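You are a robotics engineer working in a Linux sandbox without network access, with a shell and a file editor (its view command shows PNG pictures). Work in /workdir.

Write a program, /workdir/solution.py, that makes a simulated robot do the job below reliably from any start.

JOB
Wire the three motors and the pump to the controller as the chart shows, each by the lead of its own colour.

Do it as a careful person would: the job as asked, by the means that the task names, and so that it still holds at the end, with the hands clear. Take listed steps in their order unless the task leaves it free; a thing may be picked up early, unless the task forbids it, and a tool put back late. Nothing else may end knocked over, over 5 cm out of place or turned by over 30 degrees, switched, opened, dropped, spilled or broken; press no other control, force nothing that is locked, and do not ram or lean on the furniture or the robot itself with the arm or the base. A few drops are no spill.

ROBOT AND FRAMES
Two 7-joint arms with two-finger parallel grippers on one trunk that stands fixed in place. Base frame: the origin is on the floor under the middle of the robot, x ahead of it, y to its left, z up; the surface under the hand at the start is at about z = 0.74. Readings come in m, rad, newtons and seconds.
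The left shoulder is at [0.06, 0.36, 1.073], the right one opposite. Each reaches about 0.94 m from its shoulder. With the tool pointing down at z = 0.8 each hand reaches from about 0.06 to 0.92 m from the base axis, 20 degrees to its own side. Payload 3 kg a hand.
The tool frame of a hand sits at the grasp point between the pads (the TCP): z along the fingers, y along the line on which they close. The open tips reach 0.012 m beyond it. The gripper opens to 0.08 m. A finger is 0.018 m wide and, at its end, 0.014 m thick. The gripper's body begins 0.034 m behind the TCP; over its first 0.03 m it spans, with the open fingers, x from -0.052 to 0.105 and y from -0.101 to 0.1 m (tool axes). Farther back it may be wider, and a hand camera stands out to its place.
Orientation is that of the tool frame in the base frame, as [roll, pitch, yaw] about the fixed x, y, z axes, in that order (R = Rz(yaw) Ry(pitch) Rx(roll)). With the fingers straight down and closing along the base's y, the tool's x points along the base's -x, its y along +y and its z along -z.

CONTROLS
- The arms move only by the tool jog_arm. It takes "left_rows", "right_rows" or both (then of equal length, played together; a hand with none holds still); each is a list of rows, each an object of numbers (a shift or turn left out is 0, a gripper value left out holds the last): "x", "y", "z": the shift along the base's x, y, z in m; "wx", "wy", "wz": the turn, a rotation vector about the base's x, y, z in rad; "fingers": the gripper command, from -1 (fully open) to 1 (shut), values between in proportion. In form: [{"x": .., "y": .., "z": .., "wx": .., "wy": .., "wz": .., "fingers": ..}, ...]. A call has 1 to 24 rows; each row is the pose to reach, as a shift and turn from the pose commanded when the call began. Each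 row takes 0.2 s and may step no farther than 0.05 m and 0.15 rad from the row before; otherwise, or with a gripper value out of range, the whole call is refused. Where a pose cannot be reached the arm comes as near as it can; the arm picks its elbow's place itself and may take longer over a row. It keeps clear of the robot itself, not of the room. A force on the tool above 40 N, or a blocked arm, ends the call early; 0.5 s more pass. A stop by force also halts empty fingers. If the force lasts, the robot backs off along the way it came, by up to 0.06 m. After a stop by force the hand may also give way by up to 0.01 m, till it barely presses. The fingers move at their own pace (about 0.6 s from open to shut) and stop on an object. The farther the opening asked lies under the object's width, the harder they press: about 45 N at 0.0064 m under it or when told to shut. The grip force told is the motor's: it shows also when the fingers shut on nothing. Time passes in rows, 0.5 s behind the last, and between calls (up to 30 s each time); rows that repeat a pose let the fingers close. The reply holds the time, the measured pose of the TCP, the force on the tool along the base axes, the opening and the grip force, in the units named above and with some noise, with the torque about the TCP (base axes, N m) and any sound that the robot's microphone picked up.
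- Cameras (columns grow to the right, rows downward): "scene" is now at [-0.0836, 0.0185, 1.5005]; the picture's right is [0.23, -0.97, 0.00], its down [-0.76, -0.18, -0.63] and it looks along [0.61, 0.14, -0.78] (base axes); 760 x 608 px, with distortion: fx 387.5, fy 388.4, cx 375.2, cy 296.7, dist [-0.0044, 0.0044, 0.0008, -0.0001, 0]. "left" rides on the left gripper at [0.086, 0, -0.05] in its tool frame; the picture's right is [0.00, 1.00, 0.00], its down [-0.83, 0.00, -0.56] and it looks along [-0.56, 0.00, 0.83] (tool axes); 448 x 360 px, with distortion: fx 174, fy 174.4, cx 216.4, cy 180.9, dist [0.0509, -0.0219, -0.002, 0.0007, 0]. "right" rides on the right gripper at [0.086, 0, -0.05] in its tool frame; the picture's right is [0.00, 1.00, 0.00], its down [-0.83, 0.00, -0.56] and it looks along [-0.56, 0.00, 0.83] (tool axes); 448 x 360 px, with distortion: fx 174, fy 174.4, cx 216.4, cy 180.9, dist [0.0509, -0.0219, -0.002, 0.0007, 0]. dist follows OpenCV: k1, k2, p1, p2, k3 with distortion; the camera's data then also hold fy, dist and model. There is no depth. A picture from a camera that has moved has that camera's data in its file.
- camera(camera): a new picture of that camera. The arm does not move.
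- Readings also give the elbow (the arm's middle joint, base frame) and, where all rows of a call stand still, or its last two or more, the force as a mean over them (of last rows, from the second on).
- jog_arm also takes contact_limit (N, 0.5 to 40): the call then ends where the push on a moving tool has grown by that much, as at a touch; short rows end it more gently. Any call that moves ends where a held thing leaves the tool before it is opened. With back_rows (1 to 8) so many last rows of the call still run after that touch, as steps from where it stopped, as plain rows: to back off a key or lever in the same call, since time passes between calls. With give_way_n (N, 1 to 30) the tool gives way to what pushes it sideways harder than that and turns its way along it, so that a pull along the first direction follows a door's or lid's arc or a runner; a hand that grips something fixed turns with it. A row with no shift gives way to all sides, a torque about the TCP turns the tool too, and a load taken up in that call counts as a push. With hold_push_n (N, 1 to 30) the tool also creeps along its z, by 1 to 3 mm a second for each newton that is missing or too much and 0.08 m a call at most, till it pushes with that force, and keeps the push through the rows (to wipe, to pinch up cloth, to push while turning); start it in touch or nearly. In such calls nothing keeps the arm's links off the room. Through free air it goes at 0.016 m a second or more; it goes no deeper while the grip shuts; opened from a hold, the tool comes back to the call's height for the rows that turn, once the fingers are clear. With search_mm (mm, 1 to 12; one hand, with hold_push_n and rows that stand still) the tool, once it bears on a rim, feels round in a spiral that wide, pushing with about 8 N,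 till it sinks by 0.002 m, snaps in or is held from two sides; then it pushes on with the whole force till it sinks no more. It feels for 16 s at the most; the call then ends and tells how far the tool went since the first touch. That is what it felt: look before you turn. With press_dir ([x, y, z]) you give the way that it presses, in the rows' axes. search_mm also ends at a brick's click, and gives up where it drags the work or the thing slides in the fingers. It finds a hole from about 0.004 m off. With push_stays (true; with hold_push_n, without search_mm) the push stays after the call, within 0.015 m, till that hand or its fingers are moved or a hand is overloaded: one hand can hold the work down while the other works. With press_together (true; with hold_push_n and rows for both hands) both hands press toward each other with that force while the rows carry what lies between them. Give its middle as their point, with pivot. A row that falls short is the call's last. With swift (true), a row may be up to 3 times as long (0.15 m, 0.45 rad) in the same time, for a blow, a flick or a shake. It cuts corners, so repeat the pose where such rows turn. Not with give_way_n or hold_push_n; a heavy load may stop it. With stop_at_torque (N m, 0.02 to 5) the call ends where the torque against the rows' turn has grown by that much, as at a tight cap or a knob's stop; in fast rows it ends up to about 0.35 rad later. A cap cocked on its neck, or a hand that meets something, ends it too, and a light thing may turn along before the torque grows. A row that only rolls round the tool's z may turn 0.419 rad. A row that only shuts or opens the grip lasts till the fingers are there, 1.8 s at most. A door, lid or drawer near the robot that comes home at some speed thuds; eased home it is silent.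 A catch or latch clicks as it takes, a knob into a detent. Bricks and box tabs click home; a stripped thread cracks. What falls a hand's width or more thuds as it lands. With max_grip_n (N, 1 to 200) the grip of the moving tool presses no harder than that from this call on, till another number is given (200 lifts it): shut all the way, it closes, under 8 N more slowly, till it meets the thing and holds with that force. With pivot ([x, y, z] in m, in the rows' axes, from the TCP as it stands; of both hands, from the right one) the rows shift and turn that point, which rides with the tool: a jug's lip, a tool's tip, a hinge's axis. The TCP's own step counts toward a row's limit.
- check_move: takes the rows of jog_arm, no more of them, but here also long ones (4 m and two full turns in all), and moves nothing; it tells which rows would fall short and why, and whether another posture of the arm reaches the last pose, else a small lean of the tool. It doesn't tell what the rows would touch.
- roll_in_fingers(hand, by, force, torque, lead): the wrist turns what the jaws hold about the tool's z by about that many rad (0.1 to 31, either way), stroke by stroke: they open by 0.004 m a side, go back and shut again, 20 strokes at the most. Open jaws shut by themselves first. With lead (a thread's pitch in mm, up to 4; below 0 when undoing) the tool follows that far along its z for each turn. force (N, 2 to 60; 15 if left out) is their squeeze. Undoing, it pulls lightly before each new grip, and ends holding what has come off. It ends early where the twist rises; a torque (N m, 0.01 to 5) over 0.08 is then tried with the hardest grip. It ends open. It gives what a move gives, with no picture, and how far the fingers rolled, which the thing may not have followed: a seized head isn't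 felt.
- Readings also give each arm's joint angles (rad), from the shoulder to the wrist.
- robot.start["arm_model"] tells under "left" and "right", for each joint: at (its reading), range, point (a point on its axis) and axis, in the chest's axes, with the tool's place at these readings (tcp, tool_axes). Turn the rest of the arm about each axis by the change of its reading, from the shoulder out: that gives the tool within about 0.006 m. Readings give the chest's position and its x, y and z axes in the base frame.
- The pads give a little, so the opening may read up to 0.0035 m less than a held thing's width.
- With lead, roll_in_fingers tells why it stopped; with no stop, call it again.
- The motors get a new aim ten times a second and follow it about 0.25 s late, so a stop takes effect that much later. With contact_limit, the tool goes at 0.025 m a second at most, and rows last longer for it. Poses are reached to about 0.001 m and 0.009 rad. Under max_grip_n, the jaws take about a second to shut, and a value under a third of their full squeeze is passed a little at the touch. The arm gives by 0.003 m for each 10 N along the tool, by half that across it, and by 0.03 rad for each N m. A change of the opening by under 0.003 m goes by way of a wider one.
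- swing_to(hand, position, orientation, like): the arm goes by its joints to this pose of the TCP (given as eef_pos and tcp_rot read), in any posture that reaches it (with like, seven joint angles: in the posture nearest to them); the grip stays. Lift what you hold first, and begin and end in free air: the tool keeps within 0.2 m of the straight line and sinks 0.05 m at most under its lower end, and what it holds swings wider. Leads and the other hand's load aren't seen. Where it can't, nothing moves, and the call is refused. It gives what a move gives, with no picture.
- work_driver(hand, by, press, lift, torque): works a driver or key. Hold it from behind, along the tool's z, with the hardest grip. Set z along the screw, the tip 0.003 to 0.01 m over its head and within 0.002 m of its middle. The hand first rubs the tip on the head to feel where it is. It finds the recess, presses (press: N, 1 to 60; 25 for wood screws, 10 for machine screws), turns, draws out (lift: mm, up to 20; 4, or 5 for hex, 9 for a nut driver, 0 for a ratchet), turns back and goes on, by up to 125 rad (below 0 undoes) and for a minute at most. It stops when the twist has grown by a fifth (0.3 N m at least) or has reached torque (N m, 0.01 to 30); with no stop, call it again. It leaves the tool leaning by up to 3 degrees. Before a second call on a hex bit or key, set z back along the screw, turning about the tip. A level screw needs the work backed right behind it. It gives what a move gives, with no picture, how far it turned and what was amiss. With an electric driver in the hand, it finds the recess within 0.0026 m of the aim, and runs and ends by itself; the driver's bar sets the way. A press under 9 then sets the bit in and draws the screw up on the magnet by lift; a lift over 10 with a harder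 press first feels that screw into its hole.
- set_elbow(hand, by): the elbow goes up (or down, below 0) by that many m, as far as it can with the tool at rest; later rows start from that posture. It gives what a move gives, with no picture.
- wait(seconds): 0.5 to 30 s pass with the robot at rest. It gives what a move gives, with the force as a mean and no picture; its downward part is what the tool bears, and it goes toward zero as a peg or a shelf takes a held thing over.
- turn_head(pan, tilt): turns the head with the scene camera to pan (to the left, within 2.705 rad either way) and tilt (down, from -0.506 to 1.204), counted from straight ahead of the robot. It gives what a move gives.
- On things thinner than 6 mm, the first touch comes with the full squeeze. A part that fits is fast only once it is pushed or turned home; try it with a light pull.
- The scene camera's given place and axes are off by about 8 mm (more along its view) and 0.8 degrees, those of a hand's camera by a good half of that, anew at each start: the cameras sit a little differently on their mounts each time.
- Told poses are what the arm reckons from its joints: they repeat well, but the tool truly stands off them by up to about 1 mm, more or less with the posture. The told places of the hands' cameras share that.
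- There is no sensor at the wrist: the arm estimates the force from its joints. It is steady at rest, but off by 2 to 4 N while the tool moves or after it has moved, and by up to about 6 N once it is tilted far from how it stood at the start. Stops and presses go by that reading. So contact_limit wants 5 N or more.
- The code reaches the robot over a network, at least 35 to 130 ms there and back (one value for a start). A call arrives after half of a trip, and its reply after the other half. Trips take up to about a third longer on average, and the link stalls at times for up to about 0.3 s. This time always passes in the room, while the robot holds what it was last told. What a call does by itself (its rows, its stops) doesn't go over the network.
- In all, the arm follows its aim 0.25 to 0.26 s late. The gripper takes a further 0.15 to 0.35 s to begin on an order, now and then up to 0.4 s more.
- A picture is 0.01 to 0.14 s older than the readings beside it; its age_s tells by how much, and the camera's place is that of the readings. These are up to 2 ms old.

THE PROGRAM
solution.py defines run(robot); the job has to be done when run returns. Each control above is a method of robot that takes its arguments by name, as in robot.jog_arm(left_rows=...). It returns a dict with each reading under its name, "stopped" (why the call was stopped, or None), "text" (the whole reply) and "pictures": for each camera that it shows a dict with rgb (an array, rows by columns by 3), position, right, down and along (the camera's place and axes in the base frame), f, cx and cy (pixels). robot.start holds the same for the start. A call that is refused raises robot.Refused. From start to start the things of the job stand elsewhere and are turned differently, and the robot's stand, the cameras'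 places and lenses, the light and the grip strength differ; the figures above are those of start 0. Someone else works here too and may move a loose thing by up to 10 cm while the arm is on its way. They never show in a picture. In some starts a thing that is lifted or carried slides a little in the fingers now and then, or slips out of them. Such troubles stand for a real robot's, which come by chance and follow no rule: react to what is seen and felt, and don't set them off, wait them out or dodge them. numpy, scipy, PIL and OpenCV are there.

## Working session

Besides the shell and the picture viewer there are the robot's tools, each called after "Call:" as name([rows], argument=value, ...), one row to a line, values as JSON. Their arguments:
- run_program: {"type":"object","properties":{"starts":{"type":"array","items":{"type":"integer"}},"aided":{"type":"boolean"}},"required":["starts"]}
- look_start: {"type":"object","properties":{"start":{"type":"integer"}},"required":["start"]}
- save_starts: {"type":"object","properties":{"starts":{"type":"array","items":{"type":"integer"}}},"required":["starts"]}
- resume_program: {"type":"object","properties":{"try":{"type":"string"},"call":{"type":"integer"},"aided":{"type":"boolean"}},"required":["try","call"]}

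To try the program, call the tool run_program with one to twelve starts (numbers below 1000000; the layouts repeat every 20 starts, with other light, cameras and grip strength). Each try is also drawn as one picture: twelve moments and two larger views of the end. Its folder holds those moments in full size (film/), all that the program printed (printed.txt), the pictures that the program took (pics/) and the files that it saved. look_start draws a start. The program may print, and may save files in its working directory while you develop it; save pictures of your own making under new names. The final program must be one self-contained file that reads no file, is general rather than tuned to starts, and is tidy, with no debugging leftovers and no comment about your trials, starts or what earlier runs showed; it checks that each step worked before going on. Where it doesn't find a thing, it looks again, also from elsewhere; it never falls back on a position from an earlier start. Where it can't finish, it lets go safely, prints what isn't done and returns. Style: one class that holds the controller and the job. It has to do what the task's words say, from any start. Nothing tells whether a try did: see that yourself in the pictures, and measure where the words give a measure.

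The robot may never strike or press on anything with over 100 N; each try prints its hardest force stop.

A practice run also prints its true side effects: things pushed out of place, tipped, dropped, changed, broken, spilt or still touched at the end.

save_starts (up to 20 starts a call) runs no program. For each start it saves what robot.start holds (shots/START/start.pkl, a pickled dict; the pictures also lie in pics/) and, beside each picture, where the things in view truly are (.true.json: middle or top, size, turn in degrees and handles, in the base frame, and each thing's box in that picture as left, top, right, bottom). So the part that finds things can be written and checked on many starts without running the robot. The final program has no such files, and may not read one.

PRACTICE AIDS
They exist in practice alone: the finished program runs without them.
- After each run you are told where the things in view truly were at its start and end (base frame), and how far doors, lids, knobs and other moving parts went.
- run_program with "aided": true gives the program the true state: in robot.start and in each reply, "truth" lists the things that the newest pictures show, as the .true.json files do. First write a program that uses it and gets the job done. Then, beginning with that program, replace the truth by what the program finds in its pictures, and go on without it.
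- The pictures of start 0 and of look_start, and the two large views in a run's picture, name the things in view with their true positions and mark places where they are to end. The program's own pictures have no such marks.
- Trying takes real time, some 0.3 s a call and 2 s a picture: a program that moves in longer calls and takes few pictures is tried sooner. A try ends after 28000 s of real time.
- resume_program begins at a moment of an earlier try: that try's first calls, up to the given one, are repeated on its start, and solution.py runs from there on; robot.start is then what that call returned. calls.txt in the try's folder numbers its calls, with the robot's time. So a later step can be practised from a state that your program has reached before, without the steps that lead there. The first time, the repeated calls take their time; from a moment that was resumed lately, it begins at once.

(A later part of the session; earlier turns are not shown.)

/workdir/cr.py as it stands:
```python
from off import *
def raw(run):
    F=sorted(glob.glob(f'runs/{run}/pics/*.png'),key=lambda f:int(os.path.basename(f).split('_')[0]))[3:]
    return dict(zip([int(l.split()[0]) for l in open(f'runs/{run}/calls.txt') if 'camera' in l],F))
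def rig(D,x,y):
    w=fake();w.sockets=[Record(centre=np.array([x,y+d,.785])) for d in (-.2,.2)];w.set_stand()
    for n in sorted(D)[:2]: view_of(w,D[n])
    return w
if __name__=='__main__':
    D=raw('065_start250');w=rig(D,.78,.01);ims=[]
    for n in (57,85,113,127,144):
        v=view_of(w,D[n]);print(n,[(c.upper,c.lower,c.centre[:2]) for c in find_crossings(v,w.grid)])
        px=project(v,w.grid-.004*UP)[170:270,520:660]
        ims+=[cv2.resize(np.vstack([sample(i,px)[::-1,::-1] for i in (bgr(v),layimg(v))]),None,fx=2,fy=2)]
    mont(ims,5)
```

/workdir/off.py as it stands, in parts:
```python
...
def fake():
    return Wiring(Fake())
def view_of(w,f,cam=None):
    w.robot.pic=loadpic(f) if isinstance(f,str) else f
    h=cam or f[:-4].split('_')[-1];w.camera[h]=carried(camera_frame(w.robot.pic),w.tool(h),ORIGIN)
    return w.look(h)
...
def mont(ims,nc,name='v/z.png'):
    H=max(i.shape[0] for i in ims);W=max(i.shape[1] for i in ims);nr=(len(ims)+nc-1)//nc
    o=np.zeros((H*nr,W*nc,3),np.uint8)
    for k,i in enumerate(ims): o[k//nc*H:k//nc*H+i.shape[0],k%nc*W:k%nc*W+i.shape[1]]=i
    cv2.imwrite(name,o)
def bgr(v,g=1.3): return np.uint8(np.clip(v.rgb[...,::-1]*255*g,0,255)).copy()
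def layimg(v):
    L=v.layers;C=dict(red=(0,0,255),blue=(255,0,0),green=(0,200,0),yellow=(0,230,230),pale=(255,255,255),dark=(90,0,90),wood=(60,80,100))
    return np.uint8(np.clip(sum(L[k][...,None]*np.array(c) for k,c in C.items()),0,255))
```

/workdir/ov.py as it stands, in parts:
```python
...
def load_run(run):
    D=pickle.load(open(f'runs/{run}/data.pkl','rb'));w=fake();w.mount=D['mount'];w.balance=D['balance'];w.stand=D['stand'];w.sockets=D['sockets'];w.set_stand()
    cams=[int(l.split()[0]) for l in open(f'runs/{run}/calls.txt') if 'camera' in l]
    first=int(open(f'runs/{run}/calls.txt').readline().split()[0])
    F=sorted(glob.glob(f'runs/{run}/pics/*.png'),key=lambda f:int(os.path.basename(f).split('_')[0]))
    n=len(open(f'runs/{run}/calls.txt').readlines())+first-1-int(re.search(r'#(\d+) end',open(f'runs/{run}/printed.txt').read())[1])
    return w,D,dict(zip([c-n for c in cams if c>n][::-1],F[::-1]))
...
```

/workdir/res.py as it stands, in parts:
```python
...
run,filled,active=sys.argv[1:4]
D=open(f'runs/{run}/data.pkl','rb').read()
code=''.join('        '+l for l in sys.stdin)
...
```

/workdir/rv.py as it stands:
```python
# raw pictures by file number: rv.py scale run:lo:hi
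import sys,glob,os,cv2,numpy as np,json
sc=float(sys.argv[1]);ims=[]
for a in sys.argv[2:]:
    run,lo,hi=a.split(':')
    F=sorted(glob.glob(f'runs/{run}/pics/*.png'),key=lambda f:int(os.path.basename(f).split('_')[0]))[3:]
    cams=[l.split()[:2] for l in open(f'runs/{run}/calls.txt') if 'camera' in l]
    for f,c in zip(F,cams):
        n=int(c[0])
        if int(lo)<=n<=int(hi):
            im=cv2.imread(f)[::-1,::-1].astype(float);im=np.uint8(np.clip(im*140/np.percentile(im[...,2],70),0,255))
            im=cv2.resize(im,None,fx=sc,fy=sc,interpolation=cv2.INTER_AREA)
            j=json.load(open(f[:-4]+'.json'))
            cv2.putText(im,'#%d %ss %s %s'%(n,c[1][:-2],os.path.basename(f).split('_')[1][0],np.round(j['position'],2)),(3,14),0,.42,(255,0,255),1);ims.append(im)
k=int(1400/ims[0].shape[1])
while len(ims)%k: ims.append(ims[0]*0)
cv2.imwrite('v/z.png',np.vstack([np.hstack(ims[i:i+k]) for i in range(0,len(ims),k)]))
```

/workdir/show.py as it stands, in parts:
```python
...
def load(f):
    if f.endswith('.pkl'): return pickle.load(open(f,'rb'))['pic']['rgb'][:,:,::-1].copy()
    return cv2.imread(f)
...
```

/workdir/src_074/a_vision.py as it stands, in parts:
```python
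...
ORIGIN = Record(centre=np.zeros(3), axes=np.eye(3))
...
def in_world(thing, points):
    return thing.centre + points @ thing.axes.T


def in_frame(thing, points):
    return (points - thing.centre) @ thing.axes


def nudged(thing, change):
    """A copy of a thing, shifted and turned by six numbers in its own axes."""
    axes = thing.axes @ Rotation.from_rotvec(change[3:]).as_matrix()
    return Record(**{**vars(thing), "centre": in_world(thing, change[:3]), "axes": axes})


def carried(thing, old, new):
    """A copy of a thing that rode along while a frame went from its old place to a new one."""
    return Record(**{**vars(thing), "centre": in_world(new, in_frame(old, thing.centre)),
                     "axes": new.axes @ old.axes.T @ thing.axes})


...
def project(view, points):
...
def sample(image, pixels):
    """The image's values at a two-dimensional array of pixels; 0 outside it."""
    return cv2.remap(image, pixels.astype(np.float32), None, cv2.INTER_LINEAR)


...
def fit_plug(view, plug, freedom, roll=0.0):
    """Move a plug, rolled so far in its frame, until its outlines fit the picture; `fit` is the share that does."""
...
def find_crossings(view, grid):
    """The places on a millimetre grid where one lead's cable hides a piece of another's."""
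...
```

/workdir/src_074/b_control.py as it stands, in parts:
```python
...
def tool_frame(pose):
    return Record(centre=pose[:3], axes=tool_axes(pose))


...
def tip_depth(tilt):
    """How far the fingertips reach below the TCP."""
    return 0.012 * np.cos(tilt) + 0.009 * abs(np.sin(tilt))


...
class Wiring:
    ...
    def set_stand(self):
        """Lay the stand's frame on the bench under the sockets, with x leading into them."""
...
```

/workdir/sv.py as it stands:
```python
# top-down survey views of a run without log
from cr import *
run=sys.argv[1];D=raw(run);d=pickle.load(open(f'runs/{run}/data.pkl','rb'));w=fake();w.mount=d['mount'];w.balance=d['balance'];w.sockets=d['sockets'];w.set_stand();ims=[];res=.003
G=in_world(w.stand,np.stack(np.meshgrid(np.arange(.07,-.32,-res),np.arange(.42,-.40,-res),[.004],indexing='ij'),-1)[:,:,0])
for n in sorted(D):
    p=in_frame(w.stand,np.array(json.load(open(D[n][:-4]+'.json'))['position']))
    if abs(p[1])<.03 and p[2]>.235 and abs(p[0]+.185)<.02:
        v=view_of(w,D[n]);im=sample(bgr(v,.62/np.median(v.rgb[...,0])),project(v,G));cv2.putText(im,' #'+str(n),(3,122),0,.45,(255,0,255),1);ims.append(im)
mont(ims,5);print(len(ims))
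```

View /workdir/runs/075_start439/film.png

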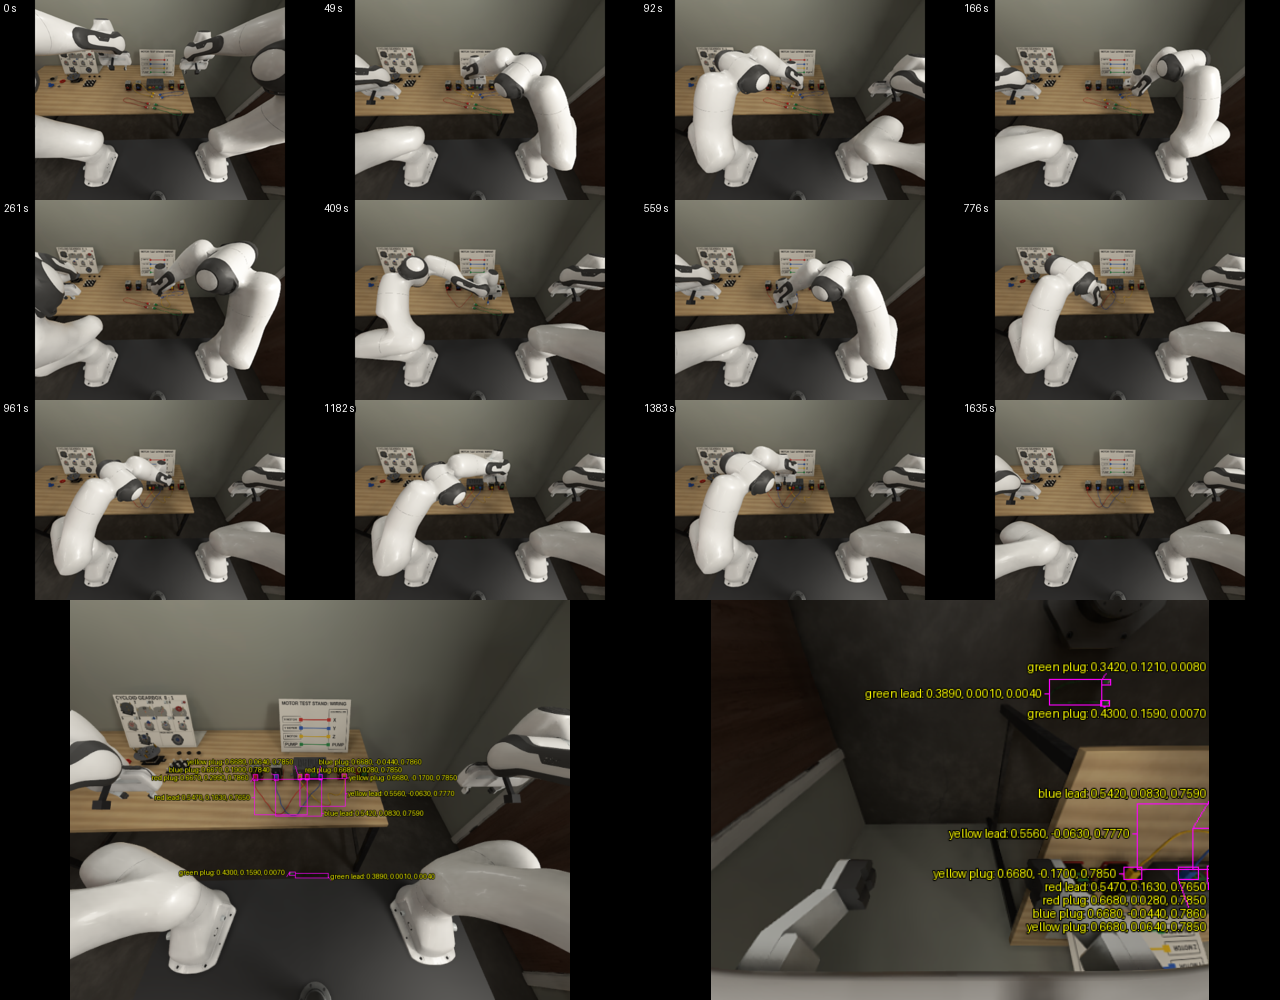

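```bash
cd /workdir && python3 sv.py 075_start439; ls -t v | head -3
```

```text
33
z.png
y.png
z1.png
```

View /workdir/v/z.png

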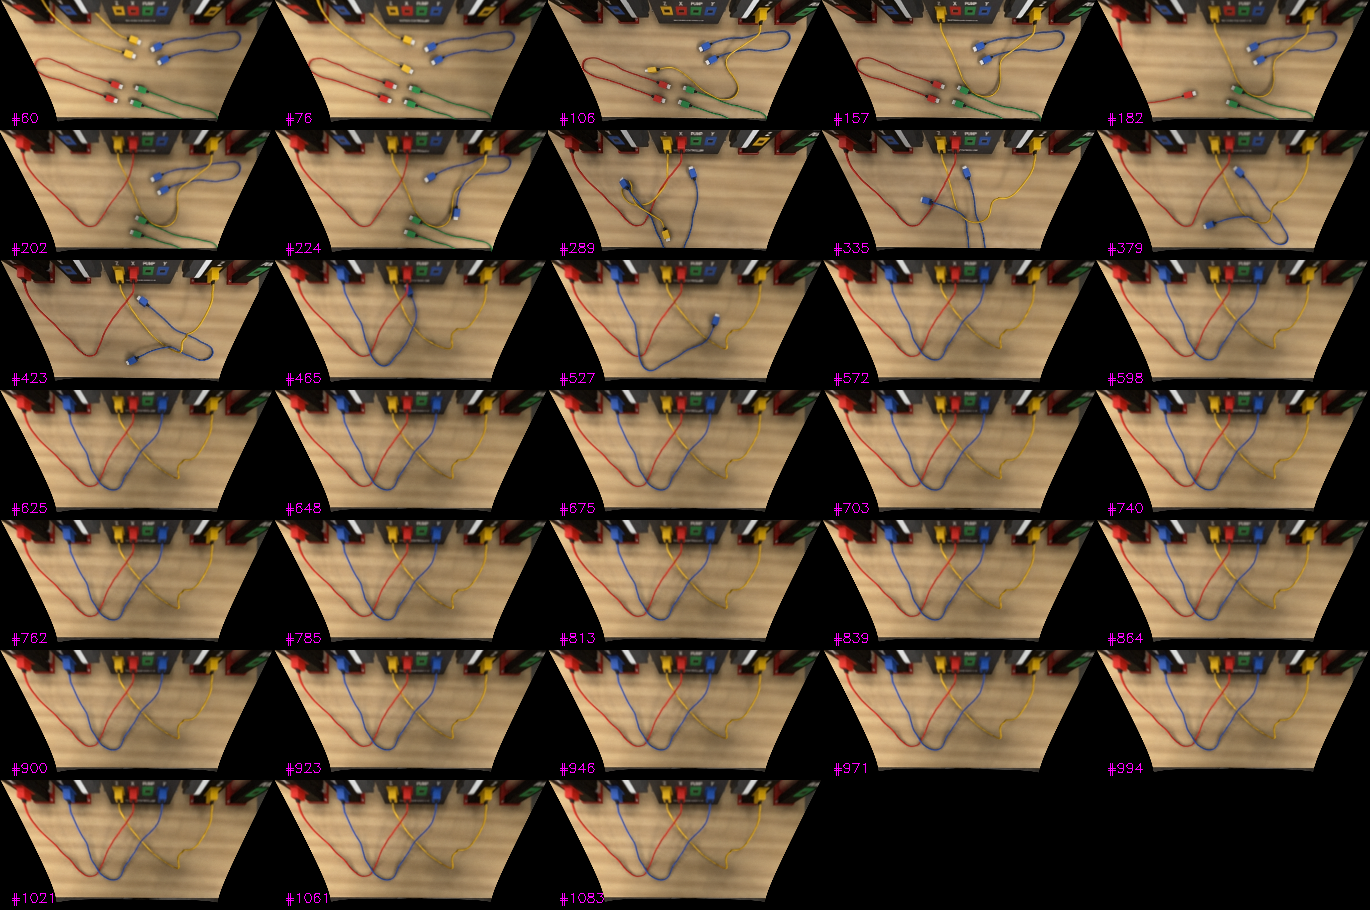

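```bash
cd /workdir && python3 rv.py 0.75 075_start439:200:290; sed -n 224,275p runs/075_start439/calls.txt | tr '\n' ';'
```

```text
224 401.2 s camera;225 407.4 s jog_arm;226 409.2 s jog_arm;227 410.2 s wait;228 411.0 s jog_arm;229 412.1 s wait;230 412.2 s camera;231 417.4 s jog_arm;232 419.2 s jog_arm;233 420.3 s wait;234 420.4 s camera;235 422.1 s jog_arm;236 424.1 s jog_arm;237 429.7 s jog_arm;238 431.3 s jog_arm;239 431.4 s camera;240 435.6 s jog_arm;241 441.2 s jog_arm;242 444.1 s jog_arm;243 445.2 s wait;244 446.0 s jog_arm;245 449.9 s jog_arm;246 451.0 s wait;247 453.0 s jog_arm;248 454.1 s wait;249 454.8 s jog_arm;250 456.3 s jog_arm;251 457.6 s jog_arm;252 459.0 s jog_arm;253 460.1 s wait;254 460.9 s jog_arm;255 465.8 s jog_arm;256 468.4 s jog_arm;257 469.5 s wait;258 475.2 s swing_to;259 478.8 s jog_arm;260 479.9 s wait;261 479.9 s camera;262 481.3 s jog_arm;263 482.4 s wait;264 483.1 s jog_arm;265 484.2 s wait;266 484.3 s camera;267 485.9 s jog_arm;268 487.0 s wait;269 487.1 s camera;270 490.5 s jog_arm;271 491.6 s wait;272 492.3 s jog_arm;273 497.6 s jog_arm;274 498.7 s wait;275 499.5 s jog_arm;
```

View /workdir/v/z.png

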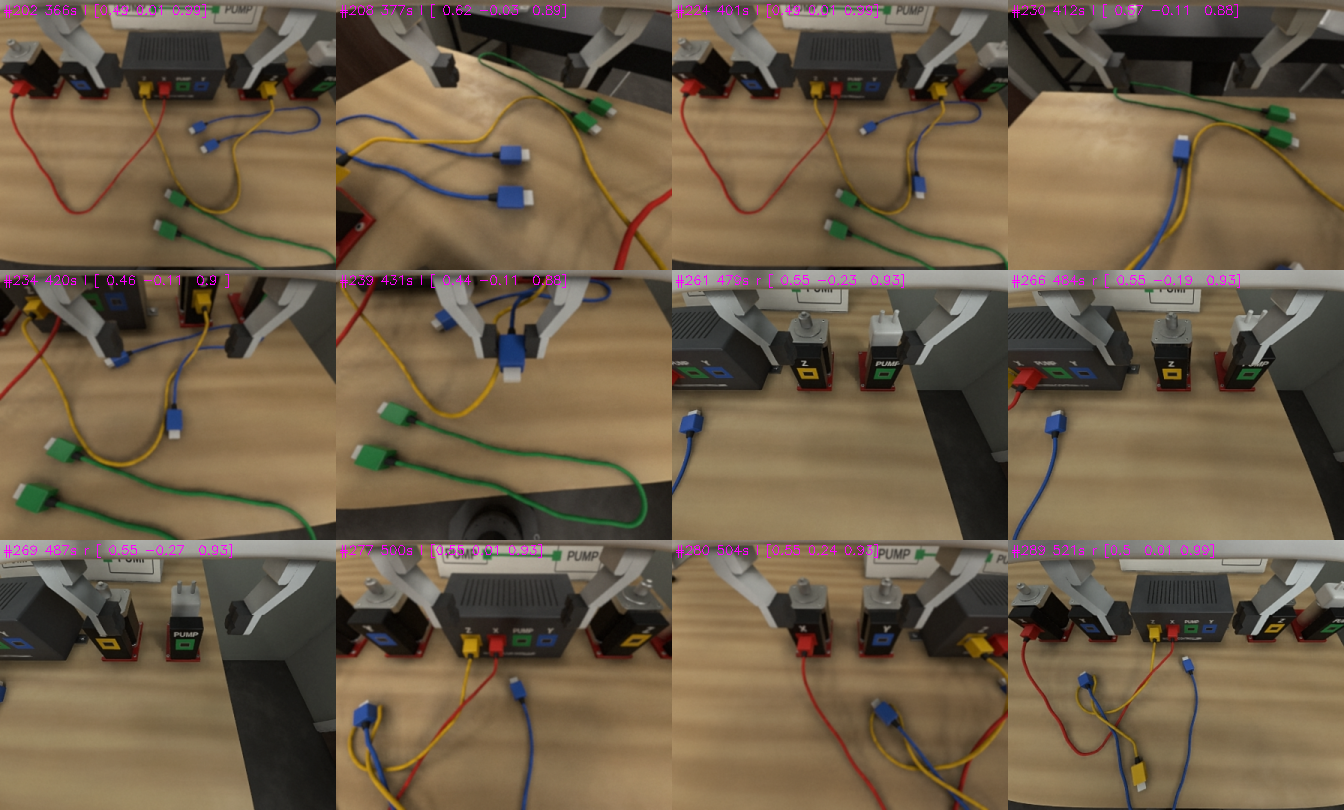

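```bash
cd /workdir && sed -n 202,224p runs/075_start439/calls.txt | tr '\n' ';'; cat cr.py | head -30; cat off.py; cat > t23.py <<'E'
from cr import *
run='075_start439';D=raw(run);d=pickle.load(open(f'runs/{run}/data.pkl','rb'));w=fake();w.mount=d['mount'];w.balance=d['balance'];w.sockets=d['sockets'];w.set_stand();ims=[];res=.0007
G=in_world(w.stand,np.stack(np.meshgrid(np.arange(.03,-.26,-res),np.arange(.02,-.29,-res),[.004],indexing='ij'),-1)[:,:,0])
for n in (202,208,224,230,234,239):
    v=view_of(w,D[n]);im=sample(bgr(v,.62/np.median(v.rgb[...,0])),project(v,G));cv2.putText(im,' #'+str(n),(3,22),0,.6,(255,0,255),1);ims.append(im)
    print(n,[(c.upper[0]+'>'+c.lower[0],np.round(in_frame(w.stand,c.centre)[:2]*[-1e3,1e3])) for c in find_crossings(v,w.grid)])
mont(ims,3)
E
python3 t23.py
```

```text
202 366.6 s camera;203 372.8 s jog_arm;204 374.0 s jog_arm;205 375.0 s wait;206 375.9 s jog_arm;207 376.9 s wait;208 377.0 s camera;209 379.1 s jog_arm;210 380.2 s wait;211 380.9 s jog_arm;212 382.9 s jog_arm;213 384.1 s jog_arm;214 385.7 s jog_arm;215 388.0 s jog_arm;216 389.5 s jog_arm;217 390.8 s jog_arm;218 392.2 s jog_arm;219 393.3 s wait;220 394.1 s jog_arm;221 399.0 s jog_arm;222 400.1 s wait;223 401.2 s wait;224 401.2 s camera;from off import *
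def raw(run):
    F=sorted(glob.glob(f'runs/{run}/pics/*.png'),key=lambda f:int(os.path.basename(f).split('_')[0]))[3:]
    return dict(zip([int(l.split()[0]) for l in open(f'runs/{run}/calls.txt') if 'camera' in l],F))
def rig(D,x,y):
    w=fake();w.sockets=[Record(centre=np.array([x,y+d,.785])) for d in (-.2,.2)];w.set_stand()
    for n in sorted(D)[:2]: view_of(w,D[n])
    return w
if __name__=='__main__':
    D=raw('065_start250');w=rig(D,.78,.01);ims=[]
    for n in (57,85,113,127,144):
        v=view_of(w,D[n]);print(n,[(c.upper,c.lower,c.centre[:2]) for c in find_crossings(v,w.grid)])
        px=project(v,w.grid-.004*UP)[170:270,520:660]
        ims+=[cv2.resize(np.vstack([sample(i,px)[::-1,::-1] for i in (bgr(v),layimg(v))]),None,fx=2,fy=2)]
    mont(ims,5)
import glob,json,pickle,sys,os,time
exec(open('src/a_vision.py').read()+open('src/b_control.py').read()+(open('src/c_job.py').read() if os.path.exists('src/c_job.py') else ''))
np.set_printoptions(precision=4,suppress=True,linewidth=200)
def loadpic(f):
    p=json.load(open(f[:-4]+'.json')); p['rgb']=cv2.imread(f)[:,:,::-1].copy(); return p
class Fake:
    def __init__(s): s.start=pickle.load(open('shots/0/start.pkl','rb')); s.pic=None
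    def camera(s,camera): return {'pictures':{camera:s.pic},'text':''}
def fake():
    return Wiring(Fake())
def view_of(w,f,cam=None):
    w.robot.pic=loadpic(f) if isinstance(f,str) else f
    h=cam or f[:-4].split('_')[-1];w.camera[h]=carried(camera_frame(w.robot.pic),w.tool(h),ORIGIN)
    return w.look(h)
def files(run,cam): return sorted(glob.glob(f'runs/{run}/pics/*_{cam}.png'),key=lambda f:int(os.path.basename(f).split('_')[0]))
def mont(ims,nc,name='v/z.png'):
    H=max(i.shape[0] for i in ims);W=max(i.shape[1] for i in ims);nr=(len(ims)+nc-1)//nc
    o=np.zeros((H*nr,W*nc,3),np.uint8)
    for k,i in enumerate(ims): o[k//nc*H:k//nc*H+i.shape[0],k%nc*W:k%nc*W+i.shape[1]]=i
    cv2.imwrite(name,o)
def bgr(v,g=1.3): return np.uint8(np.clip(v.rgb[...,::-1]*255*g,0,255)).copy()
def layimg(v):
    L=v.layers;C=dict(red=(0,0,255),blue=(255,0,0),green=(0,200,0),yellow=(0,230,230),pale=(255,255,255),dark=(90,0,90),wood=(60,80,100))
    return np.uint8(np.clip(sum(L[k][...,None]*np.array(c) for k,c in C.items()),0,255))
202 [('r>y', array([76., 38.]))]
208 [('y>b', array([  27., -233.])), ('y>b', array([  79., -174.])), ('r>y', array([101.,  54.]))]
224 [('r>y', array([76., 39.])), ('b>y', array([  89., -151.]))]
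230 [('b>y', array([  96., -142.])), ('y>g', array([225., -53.]))]
234 [('y>b', array([  17., -192.])), ('y>b', array([  42., -175.])), ('y>b', array([  67., -166.])), ('r>y', array([52., 74.])), ('b>y', array([  94., -142.]))]
239 [('y>b', array([  26., -181.])), ('y>b', array([  39., -166.])), ('r>y', array([44., 78.])), ('b>y', array([  52., -142.]))]
```

View /workdir/v/z.png

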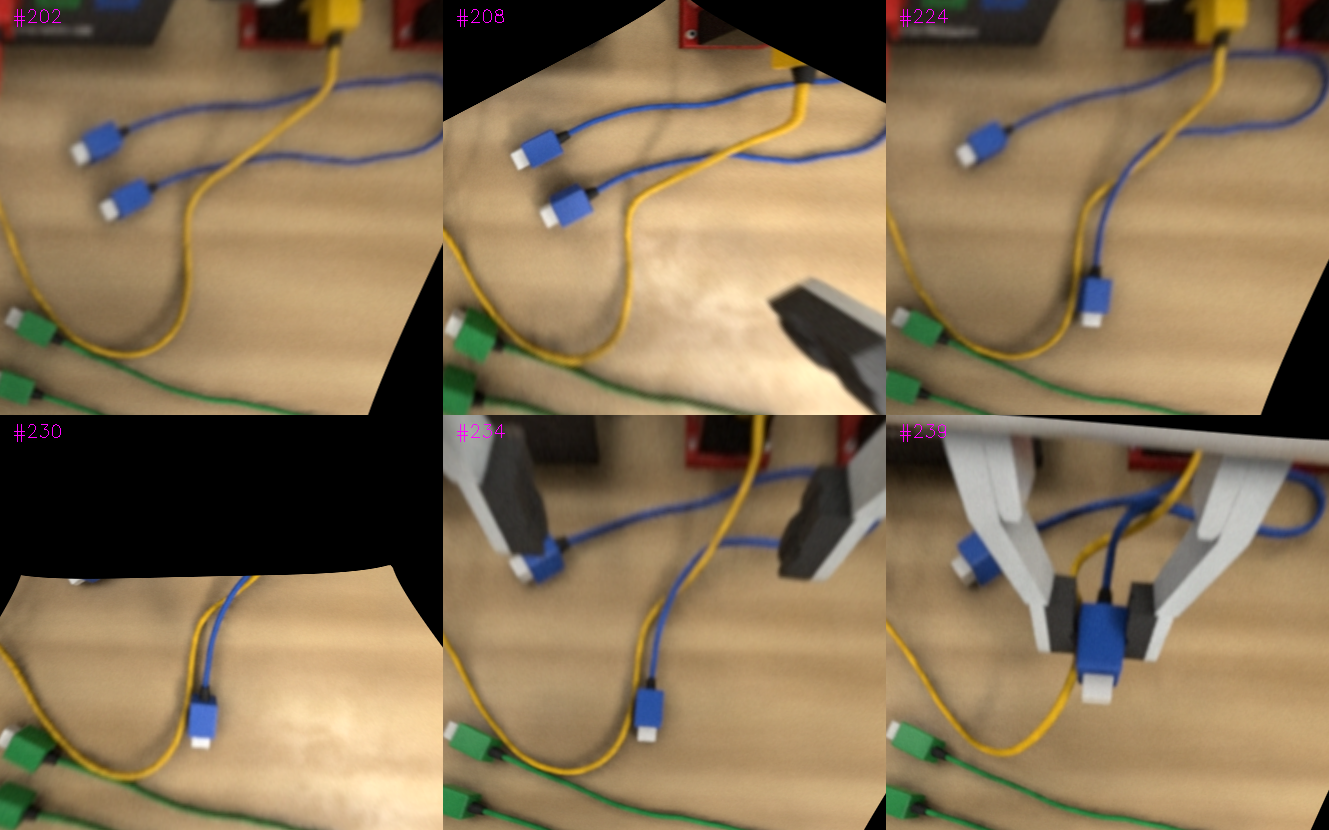

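```bash
cd /workdir && cat > t24.py <<'E'
from cr import *
run='075_start439';D=raw(run);d=pickle.load(open(f'runs/{run}/data.pkl','rb'));w=fake();w.mount=d['mount'];w.balance=d['balance'];w.sockets=d['sockets'];w.set_stand()
v=view_of(w,D[239]);c=(slice(200,320),slice(150,290))
mont([cv2.resize(i[c][::-1,::-1],None,fx=4,fy=4,interpolation=cv2.INTER_CUBIC) for i in (bgr(v,1.6),layimg(v))],2)
print([vars(k).keys() for k in w.sockets][0],[list(k.places) for k in w.sockets])
E
python3 t24.py; cat mkdata.py
```

```text
dict_keys(['colour', 'centre', 'places', 'laid', 'pushed', 'filled', 'proud', 'cover', 'axes']) [['right'], ['right'], ['right', 'left'], ['right', 'left'], ['right', 'left'], ['right', 'left'], ['left'], ['left']]
from cr import *
for run in sys.argv[1:]:
    D=raw(run);N=sorted(D);w=fake();cam={h:Record(**vars(w.camera[h])) for h in SIDE}
    k=0
    while not w.sockets: k+=2;w.sockets=w.socket_row(sum((frame_blobs(view_of(w,D[n])) for n in N[:k]),[]))
    w.set_stand();N=N[k-2:]
    for h,ns in (('right',N[2:8]),('left',N[8:14])):
        vs=[view_of(w,D[n]) for n in ns];o=w.sockets[::SIDE[h]]
        m,c,s=adjust(vs,carried(ORIGIN,cam[h],vs[-1]),o);w.mount[h]=m
        for k,x in zip(o[2:],c[2:]): k.places[h]=x
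    for k in w.sockets: k.centre=np.mean(list(k.places.values()),0)
    w.set_stand();print(run,w.stand.centre,s)
    pickle.dump(dict(marks=[],mount=w.mount,camera=cam,balance=w.balance,stand=w.stand,sockets=w.sockets),open(f'runs/{run}/data.pkl','wb'))
```

View /workdir/v/z.png

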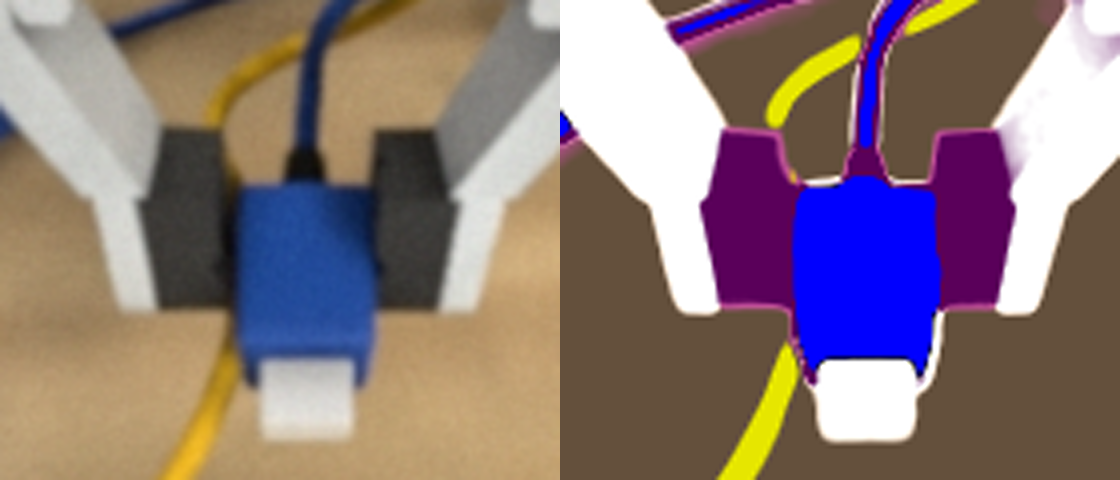

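```bash
cd /workdir && grep -E -A2 "grasp . . t(0|180) .* (19\.[5-9]|2[0-3]\.[0-9])$" runs/0[3-7]*/printed.txt | cut -c6-150 | head -90; cat ih.py | head -30
```

```text
038_start179/printed.txt:#600  grasp y R t0 ti0.18 c0.9 (202,19) FAILED 21.1
038_start179/printed.txt-#603 S y(201,21)120 
038_start179/printed.txt:#611  grasp y R t0 ti0.05 fl5 c4.9 (201,21) FAILED 20.6
038_start179/printed.txt-#614 S y(198,22)122 
038_start179/printed.txt-#622  grasp y R t90 ti-0.30 fl10 op38 c2.5 (201,22) 22.8

038_start179/printed.txt:#648  grasp y R t0 ti0.18 c1.5 (219,-12) FAILED 19.7
038_start179/printed.txt-#652 S y(221,-11)136 
038_start179/printed.txt-#652  UNPLUG yellow

038_start179/printed.txt:#707  grasp y R t0 ti0.18 c1.4 (222,-5) FAILED 21.1
038_start179/printed.txt-#721 I g1.31 y1.10 b1.54 g1.67 r1.32 . b1.40 r1.17 latched 7
038_start179/printed.txt-#725  grasp y R t0 ti0.18 op23 c0.0 (16,-179) 17.0

038_start179/printed.txt:#746  grasp y R t0 ti0.18 c4.0 (223,-1) FAILED 21.1
038_start179/printed.txt-#752 S y(224,1)134 
038_start179/printed.txt-#758    ~ touch  (225,-0,27)

057_start179/printed.txt:#61  grasp y L t0 s0.17 ti0.05 fl5 c2.4 (118,83) 21.6
057_start179/printed.txt-#70  TURN 17.0 f0.66[-3.8 0.2 4.0 8] T[-2.9 0.7 4.1 7]
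057_start179/printed.txt-#78   push [-0.1 0.3 0.3] f0.68[-3.9 0.2 2.2 6] T[-3.9 -0.0 1.9 6] q -0.4 0.4

062_start115/printed.txt:#59  grasp y R t0 ti0.05 fl5 c3.1 (174,65) 21.7
062_start115/printed.txt-#61   UNSOUND f0.60[-6.5 -1.0 7.4 -16] (174,65,72)
062_start115/printed.txt-#61  lay (166,125)

062_start115/printed.txt:#76  grasp y R t180 s-0.17 ti-0.45 c3.3 (182,124) 21.6
062_start115/printed.txt-#78   UNSOUND f0.89[5.6 1.6 10.0 -24] (182,124,72)
062_start115/printed.txt-#78  lay (170,184)

063_start215/printed.txt:#177  grasp y L t0 ti0.05 fl5 op28 c2.5 (161,45) 20.9
063_start215/printed.txt-#181   UNSOUND f0.74[-4.3 0.1 3.8 0] (161,45,72)
063_start215/printed.txt-#181  lay (231,63)

071_start331/printed.txt:#381  grasp b L t0 ti0.05 fl5 c2.7 (136,-87) 19.8
071_start331/printed.txt-#383   UNSOUND f0.77 SNAG[-0.8 0.1 3.4 0] (136,-87,72)
071_start331/printed.txt-#383  lay (153,-37)

072_start375/printed.txt:#173  grasp y L t0 ti0.05 fl5 c2.3 (156,49) 20.7
072_start375/printed.txt-#175   UNSOUND f0.68[-1.6 -0.1 2.5 -1] (115,105,87)
072_start375/printed.txt-#175  lay (205,78)
from off import *
def held_data(runs):
    out=[]
    for run in runs:
        D=pickle.load(open(f'runs/{run}/data.pkl','rb'));w=fake();w.mount=D['mount'];w.balance=D['balance']
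        cams=[int(l.split()[0]) for l in open(f'runs/{run}/calls.txt') if 'camera' in l]
        F=sorted(glob.glob(f'runs/{run}/pics/*.png'),key=lambda f:int(os.path.basename(f).split('_')[0]))[3:]
        for n,meant,t in D['notes']:
            out.append((run,n,view_of(w,F[cams.index(n)]),meant,t))
    return out
def crop(v,ps,sc=3):
    c=project(v,ps[0].centre);x0,y0=int(c[0])-45,int(c[1])-50
    im=cv2.resize(bgr(v,1.5)[y0:y0+95,x0:x0+90],None,fx=sc,fy=sc,interpolation=cv2.INTER_CUBIC)
    for p in ps[1:]:
      for b in (BODY,NOSE,BOOT):
        for q in (project(v,in_world(p,corners(b)))-[x0,y0]+.5)*sc-.5: cv2.circle(im,tuple(np.int32(q.round())),1,(255,0,255),-1)
    return im
if __name__=='__main__':
    ims=[]
    for run,n,v,meant,t in held_data(sys.argv[1:]):
        ims.append(crop(v,[meant,meant]))
    mont(ims,5)
```

```bash
cd /workdir && cat > t25.py <<'E'
from cr import *
from ov import load_run
cases=[('057_start179',62,70,0,.05,21.6),('062_start115',59,62,0,.05,21.7),('062_start115',76,79,np.pi,-.45,21.6),('063_start215',177,182,0,.05,20.9),('071_start331',381,384,0,.05,19.8),('072_start375',173,176,0,.05,20.7),('075_start439',238,240,np.pi,-.3,20.5)]
ims=[]
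for run,lo,hi,turn,tilt,op in cases:
    col={'071':'blue','075':'blue'}.get(run[:3],'yellow')
    try: w,D,F=load_run(run)
    except Exception as e:
        F=raw(run);D=pickle.load(open(f'runs/{run}/data.pkl','rb'));w=fake();w.mount=D['mount'];w.balance=D['balance'];w.sockets=D['sockets'];w.set_stand()
    n=min(k for k in F if lo<=k<=hi);h=F[n][:-4].split('_')[-1]
    cam=D.get('camera',fake().camera)[h];m=w.mount[h];w.mount[h]=np.zeros(6);tool=carried(ORIGIN,cam,view_of(w,F[n]));w.mount[h]=m;v=view_of(w,F[n])
    along=-.0035-.009*abs(np.sin(tilt));pose=np.r_[along,0,.005+tip_depth(tilt)-.007,turn,tilt]
    guess=carried(Record(colour=col,centre=np.zeros(3),axes=np.eye(3)),tool_frame(pose),ORIGIN)
    out=[]
    for roll in (0,np.pi/2,.6,-.6):
        freedom=[0.006, 0.003, 0.006, .2, 0.3, 0.02];fs=[]
        for shift,pitch in itertools.product((0,.003,-.003),(0,.25,-.25)):
            start=nudged(carried(guess,ORIGIN,tool),np.array([shift,0,shift,0,pitch,0]))
            fs.append(fit_plug(v,fit_plug(v,start,freedom,roll),freedom,roll))
        b=max(fs,key=attrgetter('fit'));p=carried(b,tool,ORIGIN)
        out.append('%.1f: f%.2f(%.2f) r%.2f y%.1f'%(roll,b.fit,fs[0].fit,roll+Rotation.from_matrix(guess.axes.T@p.axes).as_rotvec()[0],p.centre[1]*1e3))
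    print(run,n,' | '.join(out))
    c=(slice(200,320),slice(150,290));ims.append(cv2.resize(bgr(v,1.5)[c][::-1,::-1],None,fx=2.4,fy=2.4,interpolation=cv2.INTER_CUBIC))
mont(ims,4)
E
python3 t25.py
```

```text
057_start179 64 0.0: f0.46(0.46) r-0.53 y2.1 | 1.6: f0.23(0.11) r1.21 y-0.7 | 0.6: f0.46(0.28) r0.97 y-0.2 | -0.6: f0.66(0.66) r-0.63 y2.2
062_start115 61 0.0: f0.41(0.41) r0.21 y-0.5 | 1.6: f0.34(0.31) r1.47 y-0.4 | 0.6: f0.47(0.41) r0.45 y-0.5 | -0.6: f0.54(0.53) r-0.70 y-0.8
062_start115 78 0.0: f0.66(0.17) r-0.51 y-1.4 | 1.6: f0.36(0.14) r1.10 y3.2 | 0.6: f0.39(0.25) r0.96 y2.3 | -0.6: f0.90(0.80) r-0.56 y-1.5
063_start215 181 0.0: f0.77(0.73) r0.41 y0.0 | 1.6: f0.42(0.42) r1.89 y1.1 | 0.6: f0.76(0.74) r0.41 y0.0 | -0.6: f0.48(0.44) r-0.82 y-0.0
071_start331 383 0.0: f0.82(0.77) r-0.27 y0.0 | 1.6: f0.41(0.41) r1.37 y0.1 | 0.6: f0.58(0.57) r0.95 y0.0 | -0.6: f0.82(0.77) r-0.26 y0.0
072_start375 175 0.0: f0.73(0.68) r0.39 y-0.0 | 1.6: f0.36(0.23) r1.96 y0.5 | 0.6: f0.73(0.68) r0.39 y-0.0 | -0.6: f0.55(0.52) r-0.79 y0.0
075_start439 239 0.0: f0.86(0.86) r0.01 y-1.2 | 1.6: f0.54(0.54) r1.77 y0.0 | 0.6: f0.80(0.71) r0.06 y-1.4 | -0.6: f0.80(0.79) r-0.10 y-0.9
```

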